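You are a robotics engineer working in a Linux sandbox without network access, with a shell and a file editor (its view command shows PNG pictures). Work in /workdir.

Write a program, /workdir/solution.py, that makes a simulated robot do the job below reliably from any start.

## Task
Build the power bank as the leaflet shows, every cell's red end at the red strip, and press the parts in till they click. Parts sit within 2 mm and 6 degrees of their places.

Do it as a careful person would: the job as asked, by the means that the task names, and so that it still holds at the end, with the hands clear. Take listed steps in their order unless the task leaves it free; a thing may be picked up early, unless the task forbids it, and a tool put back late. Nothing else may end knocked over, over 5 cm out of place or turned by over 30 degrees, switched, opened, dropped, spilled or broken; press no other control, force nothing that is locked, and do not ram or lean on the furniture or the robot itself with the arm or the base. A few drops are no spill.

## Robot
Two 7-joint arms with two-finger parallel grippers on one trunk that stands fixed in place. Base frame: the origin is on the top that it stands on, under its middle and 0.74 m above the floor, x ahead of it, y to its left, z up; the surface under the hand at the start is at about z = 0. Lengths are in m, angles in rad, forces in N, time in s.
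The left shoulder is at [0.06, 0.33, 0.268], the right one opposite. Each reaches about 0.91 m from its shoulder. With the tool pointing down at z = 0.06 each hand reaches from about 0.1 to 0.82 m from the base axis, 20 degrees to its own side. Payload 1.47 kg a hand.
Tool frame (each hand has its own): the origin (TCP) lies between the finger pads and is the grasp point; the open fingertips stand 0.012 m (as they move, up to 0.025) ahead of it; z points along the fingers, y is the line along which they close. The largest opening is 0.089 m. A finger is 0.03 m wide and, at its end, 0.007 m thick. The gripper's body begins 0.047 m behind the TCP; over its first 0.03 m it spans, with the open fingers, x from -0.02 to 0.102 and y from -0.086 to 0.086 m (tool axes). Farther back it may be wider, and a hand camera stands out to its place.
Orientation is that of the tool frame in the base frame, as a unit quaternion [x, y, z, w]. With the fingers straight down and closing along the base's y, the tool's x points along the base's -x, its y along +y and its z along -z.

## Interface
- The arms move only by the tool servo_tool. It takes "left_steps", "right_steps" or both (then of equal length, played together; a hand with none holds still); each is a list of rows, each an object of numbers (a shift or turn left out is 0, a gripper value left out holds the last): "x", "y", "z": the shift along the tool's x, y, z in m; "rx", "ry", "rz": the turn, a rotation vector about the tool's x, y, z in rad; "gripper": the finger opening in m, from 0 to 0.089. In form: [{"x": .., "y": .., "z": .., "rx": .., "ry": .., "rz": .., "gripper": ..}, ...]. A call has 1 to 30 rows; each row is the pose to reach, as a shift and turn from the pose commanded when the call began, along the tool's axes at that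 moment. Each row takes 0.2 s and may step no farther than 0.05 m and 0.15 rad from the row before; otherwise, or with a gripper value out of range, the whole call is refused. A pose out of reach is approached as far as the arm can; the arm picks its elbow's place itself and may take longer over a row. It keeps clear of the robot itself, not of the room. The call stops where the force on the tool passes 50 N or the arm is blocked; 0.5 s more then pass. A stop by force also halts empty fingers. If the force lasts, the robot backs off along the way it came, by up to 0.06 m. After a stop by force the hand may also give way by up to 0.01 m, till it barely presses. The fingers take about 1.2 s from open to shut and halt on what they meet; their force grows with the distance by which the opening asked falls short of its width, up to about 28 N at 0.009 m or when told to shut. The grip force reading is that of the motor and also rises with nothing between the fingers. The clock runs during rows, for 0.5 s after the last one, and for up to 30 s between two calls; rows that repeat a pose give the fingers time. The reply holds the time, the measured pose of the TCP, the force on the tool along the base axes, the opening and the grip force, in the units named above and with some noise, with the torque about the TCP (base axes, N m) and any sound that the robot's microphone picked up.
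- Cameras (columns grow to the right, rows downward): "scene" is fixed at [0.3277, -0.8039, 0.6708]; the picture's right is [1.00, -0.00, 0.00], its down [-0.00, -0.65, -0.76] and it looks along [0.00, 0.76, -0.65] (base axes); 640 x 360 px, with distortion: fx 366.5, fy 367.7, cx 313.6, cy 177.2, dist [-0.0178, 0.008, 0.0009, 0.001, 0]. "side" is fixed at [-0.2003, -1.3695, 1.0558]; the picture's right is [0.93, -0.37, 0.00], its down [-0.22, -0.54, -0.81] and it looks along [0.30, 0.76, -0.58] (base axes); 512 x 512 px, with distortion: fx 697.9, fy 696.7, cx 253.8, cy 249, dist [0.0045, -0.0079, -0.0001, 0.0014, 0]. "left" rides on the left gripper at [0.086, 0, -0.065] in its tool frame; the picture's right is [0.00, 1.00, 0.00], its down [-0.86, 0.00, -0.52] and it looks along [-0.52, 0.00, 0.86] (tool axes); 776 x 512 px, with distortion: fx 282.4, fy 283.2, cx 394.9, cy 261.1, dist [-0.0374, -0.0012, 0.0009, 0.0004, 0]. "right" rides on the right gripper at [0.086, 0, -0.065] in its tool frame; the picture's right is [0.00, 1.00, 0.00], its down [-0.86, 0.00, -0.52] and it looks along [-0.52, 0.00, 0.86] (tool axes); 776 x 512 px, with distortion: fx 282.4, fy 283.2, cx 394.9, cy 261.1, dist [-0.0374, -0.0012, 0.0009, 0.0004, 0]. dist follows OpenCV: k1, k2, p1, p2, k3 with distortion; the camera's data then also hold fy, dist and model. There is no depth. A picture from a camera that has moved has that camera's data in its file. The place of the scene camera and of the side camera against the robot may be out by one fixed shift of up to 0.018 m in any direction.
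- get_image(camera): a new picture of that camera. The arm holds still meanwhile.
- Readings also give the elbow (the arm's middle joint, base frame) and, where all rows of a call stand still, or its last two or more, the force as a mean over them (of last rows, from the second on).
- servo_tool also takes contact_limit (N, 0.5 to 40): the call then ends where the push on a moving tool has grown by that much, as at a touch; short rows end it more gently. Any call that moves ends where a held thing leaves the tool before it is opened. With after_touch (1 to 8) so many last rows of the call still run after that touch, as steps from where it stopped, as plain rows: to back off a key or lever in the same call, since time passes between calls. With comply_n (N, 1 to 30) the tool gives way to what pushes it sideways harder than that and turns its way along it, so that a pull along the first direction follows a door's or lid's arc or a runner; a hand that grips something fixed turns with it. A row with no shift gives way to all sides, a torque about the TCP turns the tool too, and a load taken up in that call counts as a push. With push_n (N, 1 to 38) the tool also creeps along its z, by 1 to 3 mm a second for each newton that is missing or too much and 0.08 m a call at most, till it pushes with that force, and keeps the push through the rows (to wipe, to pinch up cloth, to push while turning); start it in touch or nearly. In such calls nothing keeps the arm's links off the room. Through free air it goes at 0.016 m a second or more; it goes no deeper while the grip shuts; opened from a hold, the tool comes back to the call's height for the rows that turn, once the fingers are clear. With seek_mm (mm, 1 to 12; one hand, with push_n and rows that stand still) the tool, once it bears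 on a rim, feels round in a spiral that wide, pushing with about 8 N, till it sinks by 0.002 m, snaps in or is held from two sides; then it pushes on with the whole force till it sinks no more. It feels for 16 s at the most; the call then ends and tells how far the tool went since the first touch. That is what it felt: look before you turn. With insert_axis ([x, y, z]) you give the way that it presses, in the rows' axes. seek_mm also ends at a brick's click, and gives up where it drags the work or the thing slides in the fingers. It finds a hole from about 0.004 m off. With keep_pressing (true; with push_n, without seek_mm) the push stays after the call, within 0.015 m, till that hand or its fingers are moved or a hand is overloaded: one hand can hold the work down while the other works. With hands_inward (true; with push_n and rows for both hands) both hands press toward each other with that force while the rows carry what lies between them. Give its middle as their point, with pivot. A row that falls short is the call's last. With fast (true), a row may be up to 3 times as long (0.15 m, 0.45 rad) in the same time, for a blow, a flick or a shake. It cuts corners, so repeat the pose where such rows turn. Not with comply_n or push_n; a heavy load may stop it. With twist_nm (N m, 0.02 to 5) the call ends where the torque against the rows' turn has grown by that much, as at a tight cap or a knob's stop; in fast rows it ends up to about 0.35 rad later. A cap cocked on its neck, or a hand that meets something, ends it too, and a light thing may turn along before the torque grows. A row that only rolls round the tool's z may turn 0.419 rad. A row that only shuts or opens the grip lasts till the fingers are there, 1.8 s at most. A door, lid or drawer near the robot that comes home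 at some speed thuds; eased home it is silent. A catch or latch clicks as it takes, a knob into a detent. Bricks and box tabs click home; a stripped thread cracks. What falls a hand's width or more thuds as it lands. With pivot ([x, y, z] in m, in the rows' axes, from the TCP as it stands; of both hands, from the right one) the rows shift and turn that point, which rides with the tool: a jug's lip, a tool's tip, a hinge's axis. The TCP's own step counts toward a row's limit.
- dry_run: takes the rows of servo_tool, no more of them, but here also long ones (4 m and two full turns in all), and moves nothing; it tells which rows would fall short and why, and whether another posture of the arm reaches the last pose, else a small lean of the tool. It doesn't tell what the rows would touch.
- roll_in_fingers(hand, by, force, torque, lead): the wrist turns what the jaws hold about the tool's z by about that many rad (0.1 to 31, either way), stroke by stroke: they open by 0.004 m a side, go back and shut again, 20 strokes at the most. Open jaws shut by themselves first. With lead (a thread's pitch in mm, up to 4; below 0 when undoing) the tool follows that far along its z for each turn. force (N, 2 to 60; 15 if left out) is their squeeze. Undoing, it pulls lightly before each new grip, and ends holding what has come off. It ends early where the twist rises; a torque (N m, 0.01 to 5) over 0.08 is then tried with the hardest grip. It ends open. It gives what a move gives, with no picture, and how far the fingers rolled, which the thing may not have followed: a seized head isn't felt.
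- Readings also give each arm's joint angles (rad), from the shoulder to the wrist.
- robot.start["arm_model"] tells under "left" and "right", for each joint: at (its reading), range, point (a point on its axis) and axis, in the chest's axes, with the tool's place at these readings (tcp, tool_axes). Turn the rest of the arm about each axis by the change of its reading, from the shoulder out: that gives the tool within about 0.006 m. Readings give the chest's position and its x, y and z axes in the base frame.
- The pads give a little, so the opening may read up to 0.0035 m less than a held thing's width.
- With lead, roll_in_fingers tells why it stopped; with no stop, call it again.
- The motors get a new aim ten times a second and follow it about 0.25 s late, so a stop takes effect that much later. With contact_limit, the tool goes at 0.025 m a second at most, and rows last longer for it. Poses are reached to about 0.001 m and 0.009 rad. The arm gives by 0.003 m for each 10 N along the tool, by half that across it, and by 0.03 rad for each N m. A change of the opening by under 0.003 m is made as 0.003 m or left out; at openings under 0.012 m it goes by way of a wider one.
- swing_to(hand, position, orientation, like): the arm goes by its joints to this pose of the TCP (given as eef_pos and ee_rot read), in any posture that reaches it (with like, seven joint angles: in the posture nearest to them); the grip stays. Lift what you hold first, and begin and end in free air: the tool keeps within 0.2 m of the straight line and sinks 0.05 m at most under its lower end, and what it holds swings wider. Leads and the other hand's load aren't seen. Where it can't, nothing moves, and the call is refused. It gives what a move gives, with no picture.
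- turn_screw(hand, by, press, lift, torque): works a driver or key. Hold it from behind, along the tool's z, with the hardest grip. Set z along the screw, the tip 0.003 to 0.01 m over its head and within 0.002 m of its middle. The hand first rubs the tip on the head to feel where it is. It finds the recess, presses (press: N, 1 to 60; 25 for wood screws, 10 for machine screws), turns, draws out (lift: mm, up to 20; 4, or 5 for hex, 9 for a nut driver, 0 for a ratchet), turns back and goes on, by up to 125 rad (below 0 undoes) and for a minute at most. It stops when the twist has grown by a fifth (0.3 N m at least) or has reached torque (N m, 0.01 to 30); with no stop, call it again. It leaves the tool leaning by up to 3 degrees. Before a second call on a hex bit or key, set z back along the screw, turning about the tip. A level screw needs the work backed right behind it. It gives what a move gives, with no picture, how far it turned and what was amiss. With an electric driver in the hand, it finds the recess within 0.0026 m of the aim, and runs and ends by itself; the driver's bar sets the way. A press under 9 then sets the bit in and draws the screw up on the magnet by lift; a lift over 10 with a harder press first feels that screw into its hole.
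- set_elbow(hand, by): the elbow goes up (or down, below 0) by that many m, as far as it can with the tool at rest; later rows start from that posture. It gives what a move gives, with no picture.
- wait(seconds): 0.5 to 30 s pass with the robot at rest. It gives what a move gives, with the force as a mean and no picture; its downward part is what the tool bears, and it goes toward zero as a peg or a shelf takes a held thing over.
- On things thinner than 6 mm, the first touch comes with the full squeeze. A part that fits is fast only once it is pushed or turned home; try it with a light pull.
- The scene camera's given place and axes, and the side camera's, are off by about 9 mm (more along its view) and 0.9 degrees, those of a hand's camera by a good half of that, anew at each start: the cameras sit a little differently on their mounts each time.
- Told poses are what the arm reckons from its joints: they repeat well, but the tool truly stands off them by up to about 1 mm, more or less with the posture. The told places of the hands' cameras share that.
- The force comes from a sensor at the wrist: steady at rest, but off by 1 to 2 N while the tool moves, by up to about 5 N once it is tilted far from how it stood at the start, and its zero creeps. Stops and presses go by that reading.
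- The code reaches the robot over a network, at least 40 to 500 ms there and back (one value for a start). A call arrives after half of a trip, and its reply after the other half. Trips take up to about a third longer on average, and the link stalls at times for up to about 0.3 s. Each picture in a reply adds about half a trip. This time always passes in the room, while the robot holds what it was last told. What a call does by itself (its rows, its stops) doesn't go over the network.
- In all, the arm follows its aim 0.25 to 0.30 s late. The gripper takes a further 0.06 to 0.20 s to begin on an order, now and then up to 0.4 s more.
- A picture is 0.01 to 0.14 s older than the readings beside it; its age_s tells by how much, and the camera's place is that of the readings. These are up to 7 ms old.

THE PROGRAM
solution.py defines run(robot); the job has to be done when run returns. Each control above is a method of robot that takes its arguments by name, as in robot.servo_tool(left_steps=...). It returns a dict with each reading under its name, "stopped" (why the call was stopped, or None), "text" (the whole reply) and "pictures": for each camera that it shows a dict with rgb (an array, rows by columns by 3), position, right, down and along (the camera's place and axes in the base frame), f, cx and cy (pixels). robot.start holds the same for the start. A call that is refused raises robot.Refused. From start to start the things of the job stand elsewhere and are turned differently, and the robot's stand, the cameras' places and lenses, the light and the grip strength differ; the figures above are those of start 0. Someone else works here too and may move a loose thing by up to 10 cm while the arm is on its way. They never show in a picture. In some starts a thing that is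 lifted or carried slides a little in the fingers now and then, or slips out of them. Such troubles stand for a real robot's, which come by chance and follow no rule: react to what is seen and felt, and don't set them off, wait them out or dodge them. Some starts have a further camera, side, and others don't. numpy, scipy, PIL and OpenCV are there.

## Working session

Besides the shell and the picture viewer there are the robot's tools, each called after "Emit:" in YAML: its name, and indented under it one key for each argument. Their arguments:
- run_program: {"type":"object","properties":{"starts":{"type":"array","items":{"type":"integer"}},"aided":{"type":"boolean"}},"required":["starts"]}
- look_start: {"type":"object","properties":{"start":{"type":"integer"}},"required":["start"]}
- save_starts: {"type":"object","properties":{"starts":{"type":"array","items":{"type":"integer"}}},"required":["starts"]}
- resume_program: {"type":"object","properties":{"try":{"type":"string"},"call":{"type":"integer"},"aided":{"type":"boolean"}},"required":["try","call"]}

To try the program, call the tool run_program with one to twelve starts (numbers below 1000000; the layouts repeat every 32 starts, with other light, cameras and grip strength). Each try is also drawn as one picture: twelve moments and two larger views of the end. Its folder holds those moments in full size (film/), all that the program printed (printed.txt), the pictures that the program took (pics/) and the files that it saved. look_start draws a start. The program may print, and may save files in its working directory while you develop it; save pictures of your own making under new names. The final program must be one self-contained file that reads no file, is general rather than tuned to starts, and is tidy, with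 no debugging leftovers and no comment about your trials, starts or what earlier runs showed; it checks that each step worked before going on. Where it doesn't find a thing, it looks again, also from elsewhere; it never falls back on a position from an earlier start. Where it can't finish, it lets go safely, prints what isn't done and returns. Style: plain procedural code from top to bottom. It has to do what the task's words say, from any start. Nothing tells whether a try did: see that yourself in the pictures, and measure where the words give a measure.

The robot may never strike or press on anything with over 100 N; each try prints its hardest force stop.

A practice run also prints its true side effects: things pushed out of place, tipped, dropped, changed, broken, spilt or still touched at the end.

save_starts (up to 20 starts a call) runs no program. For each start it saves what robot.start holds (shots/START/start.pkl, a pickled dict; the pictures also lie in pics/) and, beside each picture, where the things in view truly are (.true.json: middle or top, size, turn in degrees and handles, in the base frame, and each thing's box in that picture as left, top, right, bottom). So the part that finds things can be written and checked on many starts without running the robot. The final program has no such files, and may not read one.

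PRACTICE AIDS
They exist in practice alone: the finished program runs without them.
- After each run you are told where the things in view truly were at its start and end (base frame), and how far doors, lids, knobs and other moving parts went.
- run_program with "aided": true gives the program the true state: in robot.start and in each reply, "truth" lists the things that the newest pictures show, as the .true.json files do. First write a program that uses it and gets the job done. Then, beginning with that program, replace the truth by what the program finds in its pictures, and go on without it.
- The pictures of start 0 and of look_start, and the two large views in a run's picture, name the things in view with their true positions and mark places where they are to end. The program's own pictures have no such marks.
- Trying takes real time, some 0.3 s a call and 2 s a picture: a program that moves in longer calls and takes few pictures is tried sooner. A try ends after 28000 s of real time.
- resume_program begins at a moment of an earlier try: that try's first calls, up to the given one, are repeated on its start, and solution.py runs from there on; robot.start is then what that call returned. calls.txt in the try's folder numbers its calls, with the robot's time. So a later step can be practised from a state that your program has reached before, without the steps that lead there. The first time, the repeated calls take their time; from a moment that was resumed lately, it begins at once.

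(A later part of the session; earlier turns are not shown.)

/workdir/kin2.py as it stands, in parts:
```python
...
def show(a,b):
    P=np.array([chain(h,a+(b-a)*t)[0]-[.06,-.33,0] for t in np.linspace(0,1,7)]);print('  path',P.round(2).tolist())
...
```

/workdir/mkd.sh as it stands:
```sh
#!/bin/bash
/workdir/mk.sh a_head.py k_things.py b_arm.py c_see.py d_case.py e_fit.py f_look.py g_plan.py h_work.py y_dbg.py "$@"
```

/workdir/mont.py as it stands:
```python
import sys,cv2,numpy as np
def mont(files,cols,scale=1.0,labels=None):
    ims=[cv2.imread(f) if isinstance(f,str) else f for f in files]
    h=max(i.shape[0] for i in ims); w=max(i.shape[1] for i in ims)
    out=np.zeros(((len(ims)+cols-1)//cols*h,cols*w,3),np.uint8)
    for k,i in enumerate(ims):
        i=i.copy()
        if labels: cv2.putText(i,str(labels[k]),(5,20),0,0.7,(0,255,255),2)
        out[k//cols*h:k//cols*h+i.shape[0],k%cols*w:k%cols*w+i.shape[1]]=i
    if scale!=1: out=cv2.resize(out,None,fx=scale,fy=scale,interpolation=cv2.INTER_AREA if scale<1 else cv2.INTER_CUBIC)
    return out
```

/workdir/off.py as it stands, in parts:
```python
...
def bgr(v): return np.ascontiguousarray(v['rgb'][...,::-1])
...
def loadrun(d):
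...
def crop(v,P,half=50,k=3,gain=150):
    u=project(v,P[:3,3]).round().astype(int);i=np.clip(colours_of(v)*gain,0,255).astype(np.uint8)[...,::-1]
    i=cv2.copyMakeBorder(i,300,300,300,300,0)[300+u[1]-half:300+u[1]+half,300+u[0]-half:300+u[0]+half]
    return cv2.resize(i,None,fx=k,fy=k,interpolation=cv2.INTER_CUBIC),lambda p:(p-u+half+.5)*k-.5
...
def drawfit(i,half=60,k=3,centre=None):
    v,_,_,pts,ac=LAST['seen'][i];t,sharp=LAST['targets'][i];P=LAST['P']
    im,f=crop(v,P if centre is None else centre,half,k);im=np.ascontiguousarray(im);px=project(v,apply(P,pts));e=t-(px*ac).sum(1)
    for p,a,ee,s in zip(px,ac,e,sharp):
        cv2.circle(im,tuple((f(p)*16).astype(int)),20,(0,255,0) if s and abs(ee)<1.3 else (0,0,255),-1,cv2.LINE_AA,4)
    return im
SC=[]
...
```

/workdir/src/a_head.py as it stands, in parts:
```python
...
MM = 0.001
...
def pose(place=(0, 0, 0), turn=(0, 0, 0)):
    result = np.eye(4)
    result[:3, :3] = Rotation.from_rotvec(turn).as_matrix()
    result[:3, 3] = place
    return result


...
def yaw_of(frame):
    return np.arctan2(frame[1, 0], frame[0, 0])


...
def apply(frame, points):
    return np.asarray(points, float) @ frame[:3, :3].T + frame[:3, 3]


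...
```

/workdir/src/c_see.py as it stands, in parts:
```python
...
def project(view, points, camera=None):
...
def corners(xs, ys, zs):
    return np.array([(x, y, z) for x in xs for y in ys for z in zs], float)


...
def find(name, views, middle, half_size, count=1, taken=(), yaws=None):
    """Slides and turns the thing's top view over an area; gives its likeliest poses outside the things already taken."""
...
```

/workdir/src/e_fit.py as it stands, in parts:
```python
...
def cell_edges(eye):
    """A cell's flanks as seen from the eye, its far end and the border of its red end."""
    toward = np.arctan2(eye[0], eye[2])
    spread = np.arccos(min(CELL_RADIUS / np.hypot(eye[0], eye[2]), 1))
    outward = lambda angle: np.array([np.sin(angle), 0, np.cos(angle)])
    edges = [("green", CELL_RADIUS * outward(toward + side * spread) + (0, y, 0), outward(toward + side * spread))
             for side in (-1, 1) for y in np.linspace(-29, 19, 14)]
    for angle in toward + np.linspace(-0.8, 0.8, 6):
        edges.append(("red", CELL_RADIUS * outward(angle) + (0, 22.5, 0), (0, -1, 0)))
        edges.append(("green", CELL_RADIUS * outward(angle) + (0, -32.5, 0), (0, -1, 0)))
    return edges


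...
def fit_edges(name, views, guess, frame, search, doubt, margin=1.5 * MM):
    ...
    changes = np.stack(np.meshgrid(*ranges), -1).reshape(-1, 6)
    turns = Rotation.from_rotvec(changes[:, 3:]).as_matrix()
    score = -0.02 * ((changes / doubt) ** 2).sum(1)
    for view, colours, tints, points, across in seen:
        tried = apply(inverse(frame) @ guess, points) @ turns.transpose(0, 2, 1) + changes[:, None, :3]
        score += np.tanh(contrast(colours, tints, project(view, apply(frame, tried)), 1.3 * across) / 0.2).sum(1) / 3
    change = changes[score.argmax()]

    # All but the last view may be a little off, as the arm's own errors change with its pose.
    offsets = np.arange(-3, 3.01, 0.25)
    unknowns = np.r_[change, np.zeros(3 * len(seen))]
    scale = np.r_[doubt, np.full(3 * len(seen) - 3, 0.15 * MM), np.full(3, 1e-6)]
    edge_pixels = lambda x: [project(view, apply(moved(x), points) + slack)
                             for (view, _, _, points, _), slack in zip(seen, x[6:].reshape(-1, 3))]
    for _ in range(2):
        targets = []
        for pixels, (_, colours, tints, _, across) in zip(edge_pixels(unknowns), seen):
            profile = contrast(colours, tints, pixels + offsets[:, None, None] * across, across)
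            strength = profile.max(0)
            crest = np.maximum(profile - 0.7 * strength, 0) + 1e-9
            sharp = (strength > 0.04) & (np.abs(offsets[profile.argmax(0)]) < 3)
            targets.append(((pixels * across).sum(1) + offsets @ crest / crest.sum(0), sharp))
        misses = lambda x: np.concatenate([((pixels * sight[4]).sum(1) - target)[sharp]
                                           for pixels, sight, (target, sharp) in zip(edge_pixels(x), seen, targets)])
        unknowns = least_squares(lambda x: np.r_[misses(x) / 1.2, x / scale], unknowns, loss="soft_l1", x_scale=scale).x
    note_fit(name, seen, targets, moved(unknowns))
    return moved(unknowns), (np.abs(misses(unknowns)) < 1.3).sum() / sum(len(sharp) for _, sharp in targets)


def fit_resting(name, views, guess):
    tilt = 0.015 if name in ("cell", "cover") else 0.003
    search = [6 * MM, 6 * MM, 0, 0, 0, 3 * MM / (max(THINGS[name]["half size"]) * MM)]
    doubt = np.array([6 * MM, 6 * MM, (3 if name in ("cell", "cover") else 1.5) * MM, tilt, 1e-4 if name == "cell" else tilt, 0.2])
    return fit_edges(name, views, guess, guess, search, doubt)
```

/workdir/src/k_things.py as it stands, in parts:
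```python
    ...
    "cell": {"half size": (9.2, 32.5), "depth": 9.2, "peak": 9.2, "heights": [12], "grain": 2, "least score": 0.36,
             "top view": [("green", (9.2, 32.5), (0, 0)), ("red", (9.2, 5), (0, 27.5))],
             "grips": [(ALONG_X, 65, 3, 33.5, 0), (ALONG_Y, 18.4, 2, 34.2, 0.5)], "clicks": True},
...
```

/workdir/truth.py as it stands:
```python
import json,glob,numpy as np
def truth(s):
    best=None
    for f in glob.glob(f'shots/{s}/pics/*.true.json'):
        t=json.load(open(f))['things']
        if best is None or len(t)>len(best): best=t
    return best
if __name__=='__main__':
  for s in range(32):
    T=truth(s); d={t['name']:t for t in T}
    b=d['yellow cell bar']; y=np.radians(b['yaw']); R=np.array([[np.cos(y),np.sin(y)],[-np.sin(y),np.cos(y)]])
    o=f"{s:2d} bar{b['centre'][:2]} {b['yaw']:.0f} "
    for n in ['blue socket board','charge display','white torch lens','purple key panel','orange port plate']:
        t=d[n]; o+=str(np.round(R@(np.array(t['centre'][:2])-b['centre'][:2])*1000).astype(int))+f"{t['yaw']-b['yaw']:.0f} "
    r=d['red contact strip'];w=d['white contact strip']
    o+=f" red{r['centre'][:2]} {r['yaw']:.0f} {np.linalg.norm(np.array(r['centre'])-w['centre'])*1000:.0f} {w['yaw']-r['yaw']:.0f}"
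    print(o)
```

```bash
cd /workdir/runs/023_start7; cat notes.txt | cut -c1-170
```

```text
case right [19, 18, 18, 19, 18] [320.4 -20.9 -90.1]
case left [20, 18, 14, 18, 19] [320.4 -19.3 -90.4]
plan red strip call 43 t94 left cost 1.1 w 4 p0  [478. 270.  21.] r422 tw1.7 lean 0.00 0.00
  close 0.035 [477.  272.8  22. ] 90 s1.00 true [-1.8  1.  -0.5] -0 tilt 0;
plan red strip call 47 t130 left cost 0.3 w 4 p0  [477.  272.8  22. ] r421 tw1.7 lean 0.00 0.00
  case 13 [0.2 0.2 0.4 0. ] view 20
  held [ 1.1  0.6  0.3 -0.   0.1 -0.4] s0.92 op 4.0 true [ 2.4  0.7 -0.1] 0 tilt 1
  in [0. 0.] above 10.8
  in [0.  0.7] above -0.1
  press red strip True proud 0.0 then -0.4 F 10 clicks 0
  after true [ 0.7 -0.8  0.5] 0 tilt 0
plan white strip call 71 t164 left cost 0.6 w 4 p0  [438. 270.  21.] r383 tw1.7 lean 0.00 0.00
  close 0.035 [436.9 271.9  21.6] 90 s1.00 true [-0.9  0.9 -0.1] -0 tilt 0;
plan white strip call 76 t169 left cost 0.2 w 4 p0  [436.9 271.9  21.6] r381 tw1.7 lean 0.00 0.00
  case 14 [ 0.3 -0.4  0.4 -0.2] view 24
  held [-0.3  0.2  0.9 -0.   0.3 -0.2] s0.85 op 4.0 true [ 0.6  0.2 -0.5] 0 tilt 2
  in [0. 0.] above 0.0
  press white strip True proud -0.1 then -0.5 F 10 clicks 0
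  after true [ 1.  -0.   0.5] 1 tilt 0
plan board call 98 t199 right cost 0.9 w 39 p0  [ 303.5 -219.    22. ] r268 tw-2.1 lean 0.00 0.00
  close 0.035 [ 303.1 -219.6   23.7] -98 s0.99 true [-0.6 -0.1  0.3] -0 tilt 0;
plan board call 105 t215 right cost 0.2 w 39 p0  [ 303.1 -219.6   23.7] r267 tw-2.1 lean 0.00 0.00
  case 2 [-0.4 -0.  -0.   0.1] view 28
  held [ 0.3 -0.   0.2  0.   2.4  0. ] s1.00 op 39.2 true [-1.6  0.1 -0.4] 0 tilt 1
  in [0. 0.] above 3.4
  in [0.  0.7] above 3.5
  in [ 0.  -0.7] above 2.9
  in [0.9 0. ] above 7.0
  in [-0.9  0. ] above 4.0
  in [0.  1.4] above 3.7
  in [ 0.  -1.4] above 4.0
  in [1.8 0. ] above 5.7
  in [-1.8  0. ] above 3.7
  case 2 [ 0.6  0.  -0.   0. ] view 29
  held [0.8 0.1 0.2 0.  3.9 0. ] s1.00 op 39.2 true [-1.4  0.4  0.2] -0 tilt 3
  in [0. 0.] above 1.4
  press board True proud 0.1 then -1.1 F 14 clicks 1
  after true [-1.1 -0.3  0. ] 0 tilt 0
plan display call 158 t295 right cost 0.4 w 28 p0  [ 299.  -274.5   18. ] r245 tw-1.9 lean 0.00 0.00
  close 0.035 [ 296.1 -272.4   14.6] -98 s0.69 true [ 0.8 -1.   3.4] -0 tilt 0;
plan display call 162 t298 right cost 0.2 w 28 p0  [ 296.1 -272.4   14.6] r243 tw-1.9 lean 0.00 0.00
  case 2 [-0.2 -0.2 -0.1  0. ] view 33
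  held [-1.7 -0.   0.8  0.1  3.8  0.2] s0.22 op 28.4 true [1.5 0.4 4.3] 0 tilt 5
  in [0. 0.] above -0.3
  press display True proud 1.6 then -0.1 F 14 clicks 1
  after true [-0.9 -0.1  0. ] 1 tilt 0
plan plate call 184 t326 right cost 0.9 w 3 p0  [ 282. -428.   23.] r243 tw0.3 lean 0.00 0.00
  close 0.035 [ 281.8 -428.8   22.4] 82 s0.97 true [0.6 0.9 1.1] -0 tilt 0;
plan plate call 188 t332 right cost 0.2 w 3 p0  [ 281.8 -428.8   22.4] r243 tw0.3 lean 0.00 0.00
  case 6 [-0.3  0.6 -0.6 -0.2] view 37
  held [ 0.7  0.1 -0.2 -0.4  0.  -0.1] s0.56 op 2.9 true [ 0.2 -0.2  0.8] 0 tilt 1
  in [0. 0.] above -0.3
  press plate True proud -0.3 then -0.4 F 10 clicks 0
  after true [-0.6 -0.4  0.5] 0 tilt 0
plan lens call 210 t362 right cost 0.7 w 4 p0  [ 290. -324.   23.] r230 tw1.4 lean 0.00 0.00
  close 0.035 [ 289.3 -323.7   23.3] 82 s1.00 true [0.5 1.4 0.2] -0 tilt 0;
plan lens call 215 t369 right cost 0.4 w 4 p-1  [ 289.3 -323.7   23.3] r229 tw1.4 lean 0.00 0.00
  close 0.035 [ 289.2 -324.    22.9] 82 s1.00 true [0.8 1.3 0.6] -0 tilt 0;
plan lens call 221 t386 right cost 0.4 w 4 p-1  [ 289.2 -324.    22.9] r229 tw1.4 lean 0.00 0.00
  case 12 [0.4 0.  0.2 0. ] view 43
  held [ 0. -0.  0. -0. -0. -0.] s0.00 op 4.0 true [ 0.4 -0.3  0.2] 0 tilt 3
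  in [0. 0.] above 10.5
  in [0.  0.7] above -0.1
  press lens True proud -0.3 then -0.7 F 10 clicks 0
  after true [-0.9 -1.   0.5] 0 tilt 0
plan key call 245 t418 right cost 0.8 w 4 p-1  [ 284. -375.   23.] r228 tw1.7 lean 0.00 0.00
  close 0.035 [ 282.2 -375.5   22.9] 82 s1.00 true [0.3 1.2 0.6] 0 tilt 0;
plan key call 249 t424 right cost 0.4 w 4 p-1  [ 282.2 -375.5   22.9] r227 tw1.6 lean 0.00 0.00
  case 11 [ 0.3 -0.4 -0.1  0.1] view 47
  held [ 0.  0.  0. -0. -0. -0.] s0.00 op 4.0 true [-0.2 -0.6  0.1] 0 tilt 2
  in [0. 0.] above 0.0
  press key True proud 0.0 then -0.5 F 10 clicks 0
  after true [-0.3  0.2  0.5] 0 tilt 0
plan cell call 270 t454 left cost 0.9 w 65 p0  [292. 174.  12.] r280 tw-1.4 lean 0.00 0.00
  close 0.035 [292.9 173.3  14.5] -114 s0.93 true [ 0.6 -0.7  0.5] -2 tilt ;
plan cell call 278 t473 left cost 0.2 w 65 p0  [292.9 173.3  14.5] r281 tw-1.4 lean 0.00 0.00
  case 13 [-0.5 -0.   0.2  0.2] view 51
  held [-0.3  1.6 -0.3  0.2  0.   1.3] s0.94 op 65.5 true [ 1.3 -0.2 -0.2] -3 tilt 
  in [0. 0.] above 1.4
  press cell True proud -0.6 then -0.8 F 14 clicks 1
  after true [ 0.7 -0.6  0. ] 0 tilt 
plan cell call 300 t505 left cost 0.6 w 65 p1  [400. 254.  12.] r348 tw-2.8 lean 0.00 0.00
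  close 0.035 [398.2 253.2  14.1] -173 s0.96 true [ 0.2  0.1 -1.1] 1 tilt ;
plan cell call 309 t532 left cost 0.4 w 65 p1  [398.2 253.2  14.1] r347 tw-2.8 lean 0.00 0.00
  case 14 [ 0.2 -0.1 -0.1 -0. ] view 55
  held [-2.2  1.9 -3.4 -0.  -0.  -0. ] s1.00 op 65.2 true [ 0.6 -0.4 -1.8] 1 tilt 
  in [0. 0.] above 1.5
  press cell True proud -0.6 then -0.7 F 14 clicks 1
  after true [ 0.1 -0.4  0. ] 0 tilt 
plan cell call 334 t577 left cost 0.7 w 65 p0  [334. 296.  12.] r276 tw1.3 lean 0.00 0.00
  close 0.035 [335.9 295.1  16.9] -110 s1.00 true [ 0.8 -1.8 -0.9] 1 tilt ;
plan cell call 338 t583 left cost 0.2 w 65 p0  [335.9 295.1  16.9] r278 tw1.3 lean 0.00 0.00
  case 6 [-0.4  0.5  0.4  0.2] view 59
  held [ 1.5  2.2 -2.   0.   0.  -0.1] s0.94 op 64.8 true [ 0.9 -0.3 -0.7] 0 tilt 
  in [0. 0.] above 1.6
  press cell True proud -0.4 then -0.7 F 14 clicks 1
  after true [ 1.  -0.6  0. ] 0 tilt 
plan cell call 361 t622 left cost 0.8 w 65 p0  [318. 254.  12.] r269 tw1.9 lean 0.00 0.00
  close 0.035 [318.3 253.6  13.5] 90 s0.90 true [-0.6  0.3  0.5] -0 tilt ;
plan cell call 366 t634 left cost 0.2 w 65 p0  [318.3 253.6  13.5] r269 tw1.9 lean 0.00 0.00
  case 13 [ 0.2  0.   0.1 -0.1] view 63
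  held [-3.2  2.  -1.1 -0.  -0.  -0. ] s0.88 op 64.8 true [-0.8  0.5 -0.6] 0 tilt 
  in [0. 0.] above 6.6
  in [0.  0.7] above 1.6
  press cell True proud -0.6 then -0.8 F 14 clicks 1
  after true [ 1.5 -0.6  0. ] 0 tilt 
plan cell call 392 t676 left cost 0.8 w 65 p1  [206. 196.  12.] r198 tw2.9 lean 0.00 0.00
  close 0.035 [203.5 197.3   8.5] 122 s0.90 true [0.  0.6 0.5] 1 tilt ;
plan cell call 401 t705 left cost 0.4 w 65 p1  [203.5 197.3   8.5] r195 tw2.9 lean 0.00 0.00
  case 9 [ 0.1 -0.  -0.  -0.2] view 67
  held [-1.9  1.6  0.1 -0.  -0.  -0. ] s0.68 op 65.2 true [-0.2 -0.4  0.1] 1 tilt 
  in [0. 0.] above 1.5
  press cell True proud -0.4 then -0.8 F 14 clicks 1
  after true [ 1.  -0.5  0. ] 1 tilt 
plan cell call 424 t742 left cost 0.9 w 18.4 p1  [230.  64.  12.] r316 tw-1.6 lean 0.00 0.00
  close 0.035 [229.3  66.1   9.2] -60 s0.89 true [ 0.3 -1.7 -0.2] 1 tilt ;
plan cell call 429 t748 left cost 0.7 w 18.4 p1  [229.3  66.1   9.2] r314 tw-1.6 lean 0.00 0.00
  case 6 [0.2 0.1 0.2 0.1] view 71
  held [-0.7 -0.9 -0.2  3.   0.  -0.1] s0.80 op 18.0 true [ 0.3 -1.5 -0. ] 0 tilt 
  in [0. 0.] above 0.3
  press cell True proud -0.4 then -0.8 F 14 clicks 1
  after true [ 0.4 -0.4  0. ] 0 tilt 
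plan cell call 451 t775 left cost 1.6 w 65 p1  [222. 300.  12.] r165 tw-1.5 lean 0.00 0.00
  close 0.035 [223.3 300.5  10.6] -98 s0.99 true [ 1.7 -1.1  0.4] 0 tilt ;
plan cell call 456 t783 left cost 0.8 w 65 p1  [223.3 300.5  10.6] r166 tw-1.5 lean 0.00 0.00
  case 5 [-0.3  0.3  0.  -0. ] view 75
  held [ 2.3  1.3  0.3 -0.   0.  -0. ] s0.21 op 65.5 true [1.  0.2 0.1] 0 tilt 
  in [0. 0.] above 1.3
  press cell True proud -0.5 then -0.8 F 14 clicks 1
  after true [ 1.3 -0.6  0. ] 0 tilt 
plan cell call 482 t832 left cost 2.4 w 65 p-1  [214. 330.  12.] r156 tw1.1 lean -0.12 0.06
  close 0.035 [212.7 326.1   8.9] -118 s0.96 true [ 0.9 -1.5  0.1] 1 tilt ;
plan cell call 489 t850 left cost 1.7 w 65 p-1  [212.7 326.1   8.9] r155 tw1.1 lean -0.12 0.07
!! 495 left left hand out of reach, approached as far as the arm can: row 2 (row 2: the arm would meet the robot's body; short by 0.008 m and 0.0 rad) None
  case 4 [-0.  -0.1  0.1 -0. ] view 79
  held [ 2.1  0.  -1.9 -0.   0.   0.1] s0.79 op 65.2 true [ 0.7  0.5 -0.5] 1 tilt 
  in [0. 0.] above 1.8
  press cell True proud -0.3 then -0.9 F 14 clicks 1
  after true [ 0.9 -0.3  0. ] 0 tilt 
plan bar call 515 t900 right cost 0.9 w 18 p-1  [ 352.5 -327.5   17. ] r293 tw-1.7 lean 0.00 0.00
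  close 0.035 [ 352.  -327.5   17.4] 82 s1.00 true [0.5 0.  0.1] -0 tilt 0;
plan bar call 523 t924 right cost 0.2 w 18 p-1  [ 352.  -327.5   17.4] r292 tw-1.7 lean 0.00 0.00
  case 4 [-0.7 -0.2 -0.  -0. ] view 83
  held [-0.3 -0.2 -0.  -0.   0.  -0.1] s1.00 op 18.0 true [-0.4  0.1 -0.3] -0 tilt 1
  in [0. 0.] above 1.0
  press bar True proud 1.0 then -0.8 F 22 clicks 1
  after true [-1.1 -0.3  0. ] 0 tilt 0
plan cover call 546 t953 right cost 0.7 w 16 p-1  [ 446. -342.   20.] r386 tw-1.7 lean 0.00 0.00
  close 0.035 [ 445.  -340.5   23. ] -98 s1.00 ;
plan cover call 551 t960 right cost 0.2 w 16 p-1  [ 445.  -340.5   23. ] r385 tw-1.7 lean 0.00 0.00
  case 0 [ 0.  0.  0. -0.] view 87
  held [-0.3  0.4 -0.9  0.2  0.1 -0.2] s0.95 op 16.0 
  in [0. 0.] above 1.4
  press cover True proud 1.0 then -0.5 F 22 clicks 1
  after 
```

View /workdir/runs/023_start7/film.png

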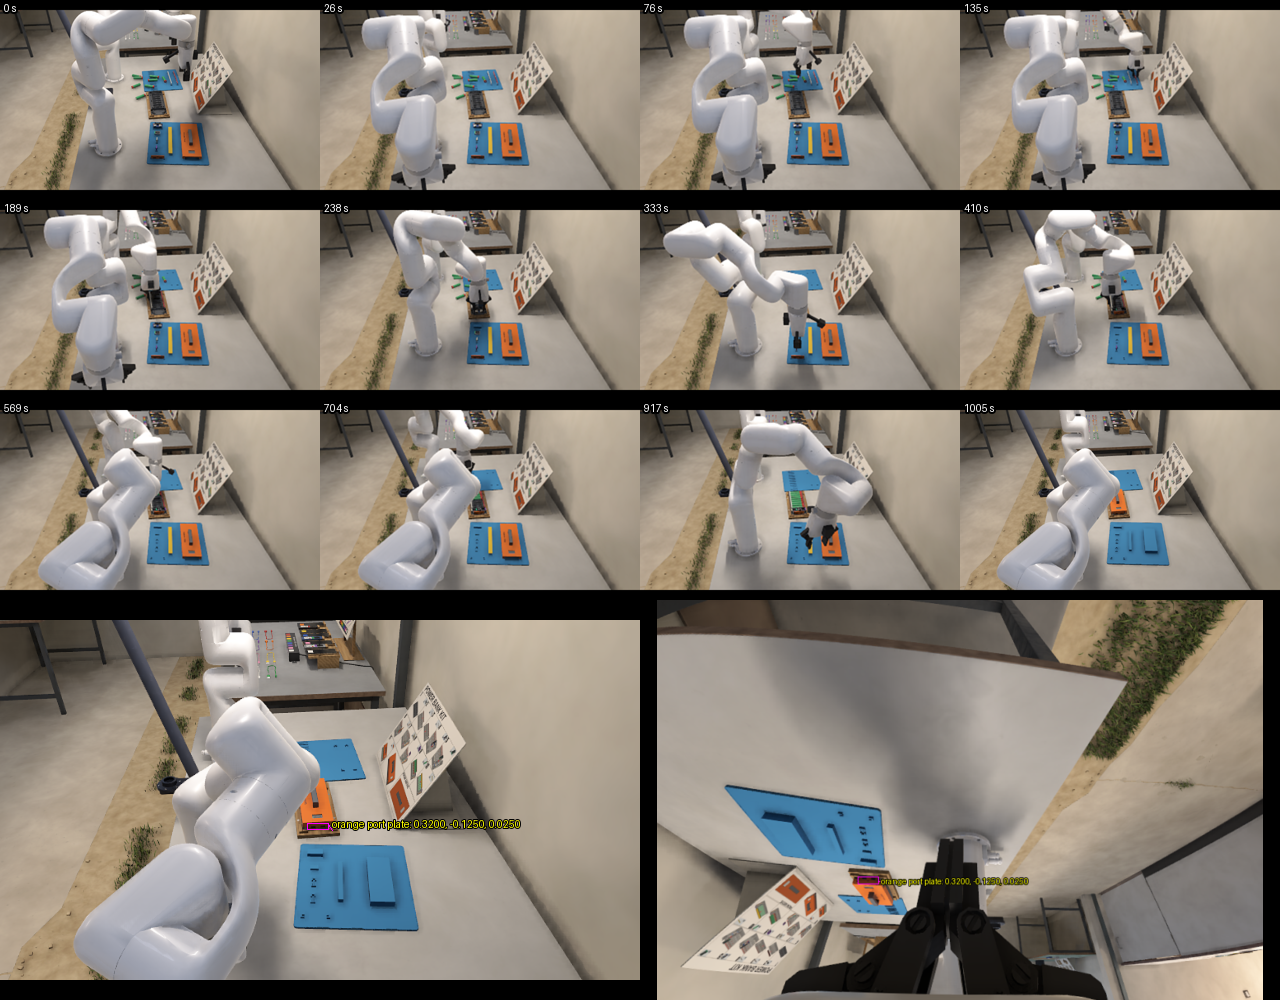

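```bash
cd /workdir; cat > show.py <<'E'
from off import *
# show.py run cols half k view[:x,y,z]...   crops round the fingertips (or round a case point)
d=glob.glob('runs/%s*'%sys.argv[1])[0];V=loadrun(d);cols,half,k=int(sys.argv[2]),int(sys.argv[3]),float(sys.argv[4]);ims=[];lab=[]
for a in sys.argv[5:]:
    n,_,w=a.partition(':');v=V[int(n)]
    P=v['tool']@pose((0,0,.03)) if not w else v['plan']['part'][1] if w=='p' else v['case'][v['hand']]@pose(np.array(eval(w))*MM)
    im,_=crop(v,P,half,k,255);im=np.clip((im/255.)**.7*235,0,255).astype(np.uint8);ims.append(im);lab.append(n+' '+v['tag'])
cv2.imwrite('v/m1.png',mont(ims,cols,1,lab))
E
python3 show.py 023 4 100 2 27:p 28 29 30:86,0,20 31:p 32:p 33 34:84,0,30 43 51 55 80:-10,0,30
```

```text
(no output)
```

View /workdir/v/m1.png

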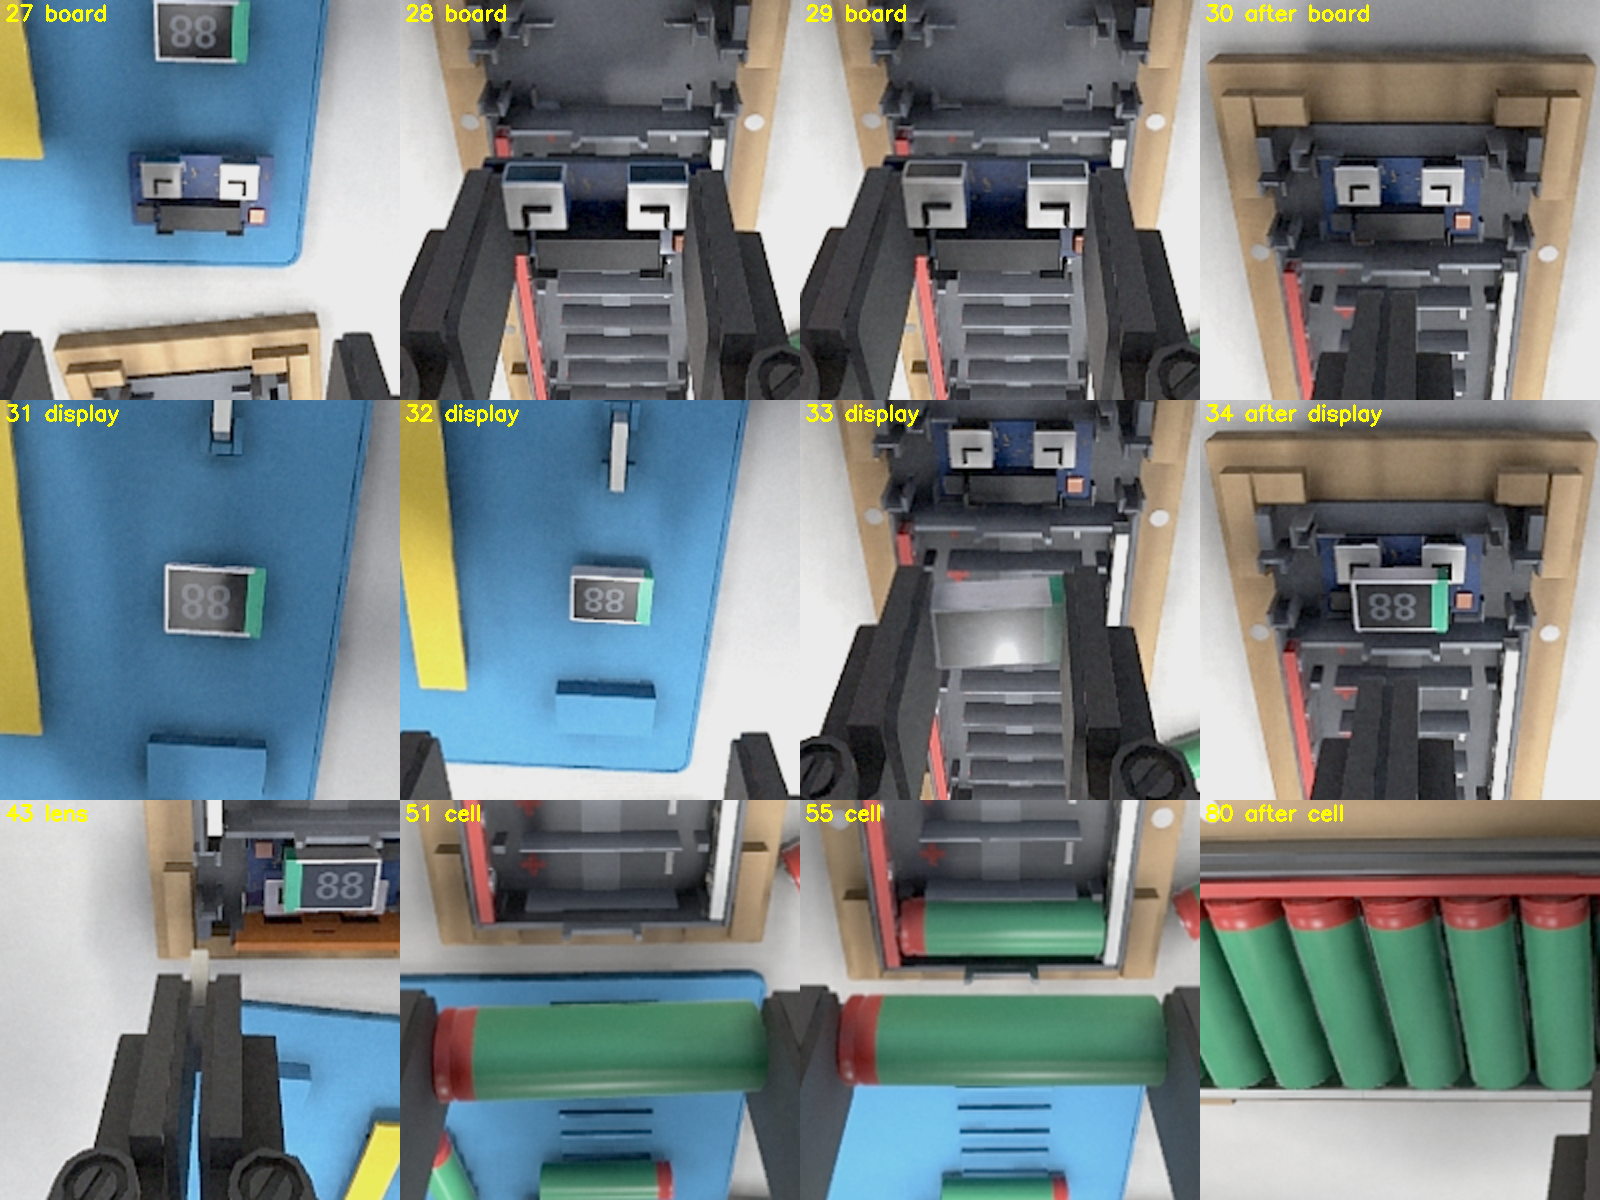

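```bash
cd /workdir; python3 - <<'E'
from off import *
V=loadrun('runs/023_start7');ims=[]
for n in (9,10,12,25,28,38):
    v=V[n];c=V[28]['case'][v['hand']];P=c@pose((.086,0,.02));im,f=crop(v,P,66,4,255);im=np.ascontiguousarray(np.clip((im/255.)**.6*300,0,255).astype(np.uint8))
    for z,col in ((15,(0,255,0)),(22,(0,0,255))):
        for q in f(project(v,apply(c,corners((72,100),(-25,25),[z])*MM))): cv2.circle(im,tuple(q.round().astype(int)),2,col,-1)
    ims.append(im)
cv2.imwrite('v/m1.png',mont(ims,3))
v=V[80];print(v['tag'])
cv2.imwrite('v/m.png',bgr(v))
E
```

```text
after cell
```

View /workdir/v/m1.png

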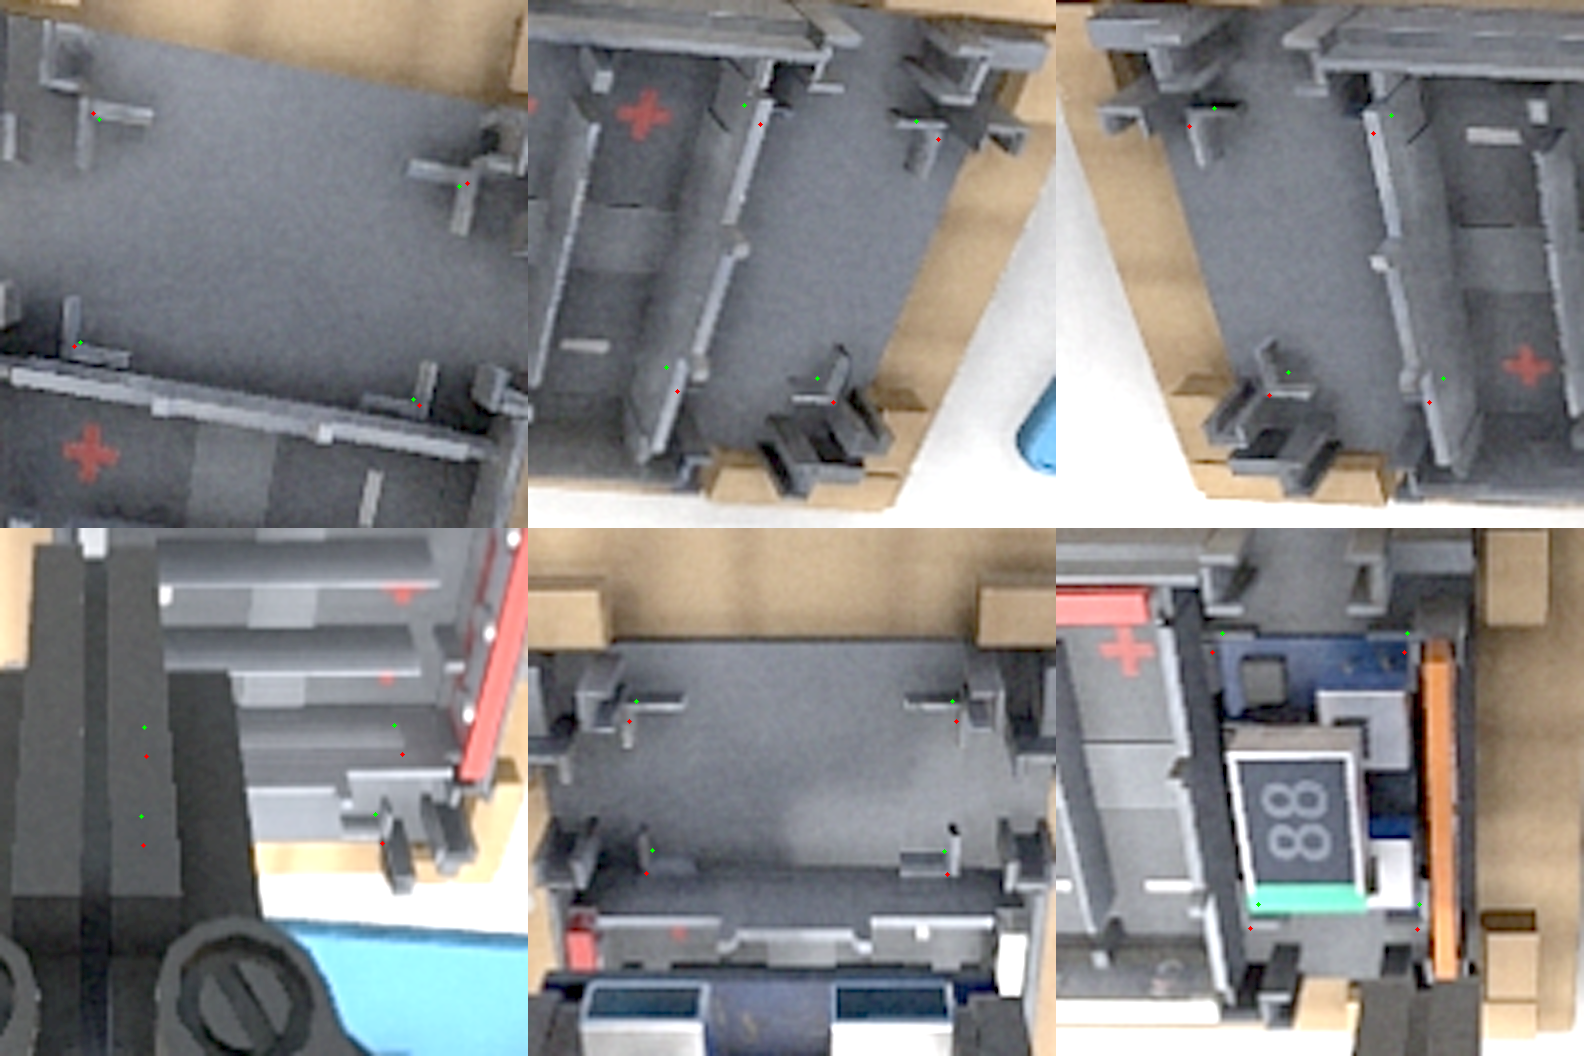

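View /workdir/v/m.png

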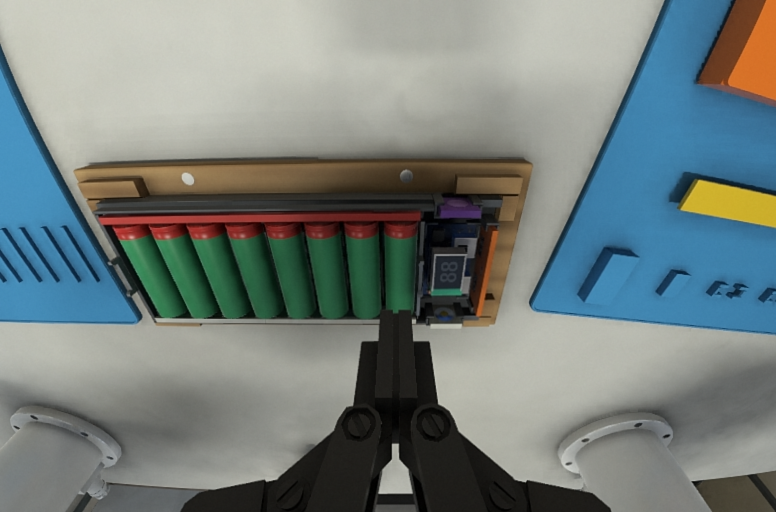

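```bash
cd /workdir; cat > ed.py <<'E'
def sub(f,a,b,n=None):
    s=open('/workdir/src/'+f).read();assert a in s,(f,a)
    open('/workdir/src/'+f,'w').write(s.replace(a,b))
def between(f,a,b,new):
    s=open('/workdir/src/'+f).read();i=s.index(a);j=s.index(b,i) if b else len(s)
    open('/workdir/src/'+f,'w').write(s[:i]+new+s[j:])
E
python3 - <<'E'
from ed import *
sub('e_fit.py','(0, 22.5, 0)','(0, 24.5, 0)');sub('e_fit.py','np.linspace(-29, 19, 14)','np.linspace(-29, 21, 14)')
sub('k_things.py','("red", (9.2, 5), (0, 27.5))','("red", (9.2, 4), (0, 28.5))')
sub('e_fit.py','''    # All but the last view may be a little off, as the arm's own errors change with its pose.''','''    # Further unknowns: how far blur moves all edges outward, and a shift of each view but the last,
    # as the arm's own errors change with its pose.''')
sub('e_fit.py','np.r_[change, np.zeros(3 * len(seen))]','np.r_[change, np.zeros(1 + 3 * len(seen))]')
sub('e_fit.py','np.r_[doubt, np.full(3 * len(seen) - 3','np.r_[doubt, 1.0, np.full(3 * len(seen) - 3')
sub('e_fit.py','x[6:].reshape(-1, 3)','x[7:].reshape(-1, 3)')
sub('e_fit.py','.sum(1) - target)[sharp]','.sum(1) + x[6] - target)[sharp]')
E
cat > t9.py <<'E'
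from off import *
V=loadrun('runs/023_start7');g=V[31:33];G=g[0]['plan']['part'][1];ims=[]
SC.clear();G=find('display',g,G[:2,3],(.035,.035))[0];print(G[:3,3]*1000,np.degrees(yaw_of(G)),SC)
for z in (G[2,3],.018):
    G[2,3]=z;F,s=fit_resting('display',g,G);print(F[:3,3]*1000,s);ims+=[drawfit(i,40,5) for i in range(2)]
cv2.imwrite('v/m1.png',mont(ims,4))
E
python3 t9.py; python3 t4.py | cut -c1-200
```

```text
[ 296. -273.   10.] -100.0 [np.float64(0.8322465419769287)]
[ 296.3 -269.     8.2] 0.6611111111111111
[ 295.8 -274.1   17.6] 0.9833333333333333
cell mean [0.1, -0.48, -1.25, 0.64, -0.0, 0.07, 1.0] sd [0.77, 0.97, 0.85, 1.61, 0.02, 0.62, 0.01] minsup 0.97
red strip mean [0.19, -0.29, -0.65, 0.0, -0.01, 0.07, 1.0] sd [0.79, 0.86, 0.29, 0.0, 0.01, 0.57, 0.0] minsup 1.00
white strip mean [0.06, -0.54, -0.51, 0.0, -0.0, 0.05, 1.0] sd [0.77, 0.95, 0.22, 0.0, 0.01, 0.58, 0.0] minsup 1.00
board mean [-0.35, 0.51, 0.42, -0.0, 0.0, 0.28, 0.99] sd [0.56, 0.5, 0.44, 0.0, 0.01, 0.33, 0.01] minsup 0.96
display mean [-0.15, 0.61, 0.06, -0.0, -0.0, 0.14, 0.94] sd [0.51, 0.69, 0.42, 0.01, 0.01, 0.33, 0.02] minsup 0.91
lens mean [-0.1, 0.45, 0.17, 0.0, -0.0, 0.22, 1.0] sd [0.58, 0.97, 0.52, 0.0, 0.01, 0.39, 0.01] minsup 0.98
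bar mean [0.14, 0.5, -0.65, -0.0, -0.01, 0.15, 1.0] sd [0.41, 0.77, 0.42, 0.0, 0.03, 0.38, 0.01] minsup 0.97
cover mean [0.75, 0.2, 1.46, 0.77, 0.45, 0.03, 0.99] sd [1.08, 0.91, 2.52, 1.23, 0.55, 0.89, 0.01] minsup 0.97
key mean [0.22, 0.56, -0.16, 0.0, -0.0, 0.15, 1.0] sd [0.68, 0.91, 0.41, 0.0, 0.01, 0.45, 0.01] minsup 0.98
plate mean [-0.26, 0.56, -0.7, 0.03, 0.0, 0.11, 0.99] sd [0.54, 0.68, 0.26, 0.02, 0.0, 0.42, 0.01] minsup 0.96
cell flank -0.23; cell 21 -0.11; cell 24 -0.11; cell -32 -0.25; red strip red x -85.0 0.39; red strip red y -2.0 0.47; red strip red y 2.0 0.45; red strip red x 85.0 0.42; white strip light x -85.0 0.
['0 cell 0.99', '0 cell 0.99', '1 cell 1.00', '1 cell 1.00', '20 white strip 1.00', '20 white strip 1.00', '23 cell 1.00', '24 cell 1.00', '24 cell 1.00', '24 white strip 1.00', '24 white strip 1.00',
```

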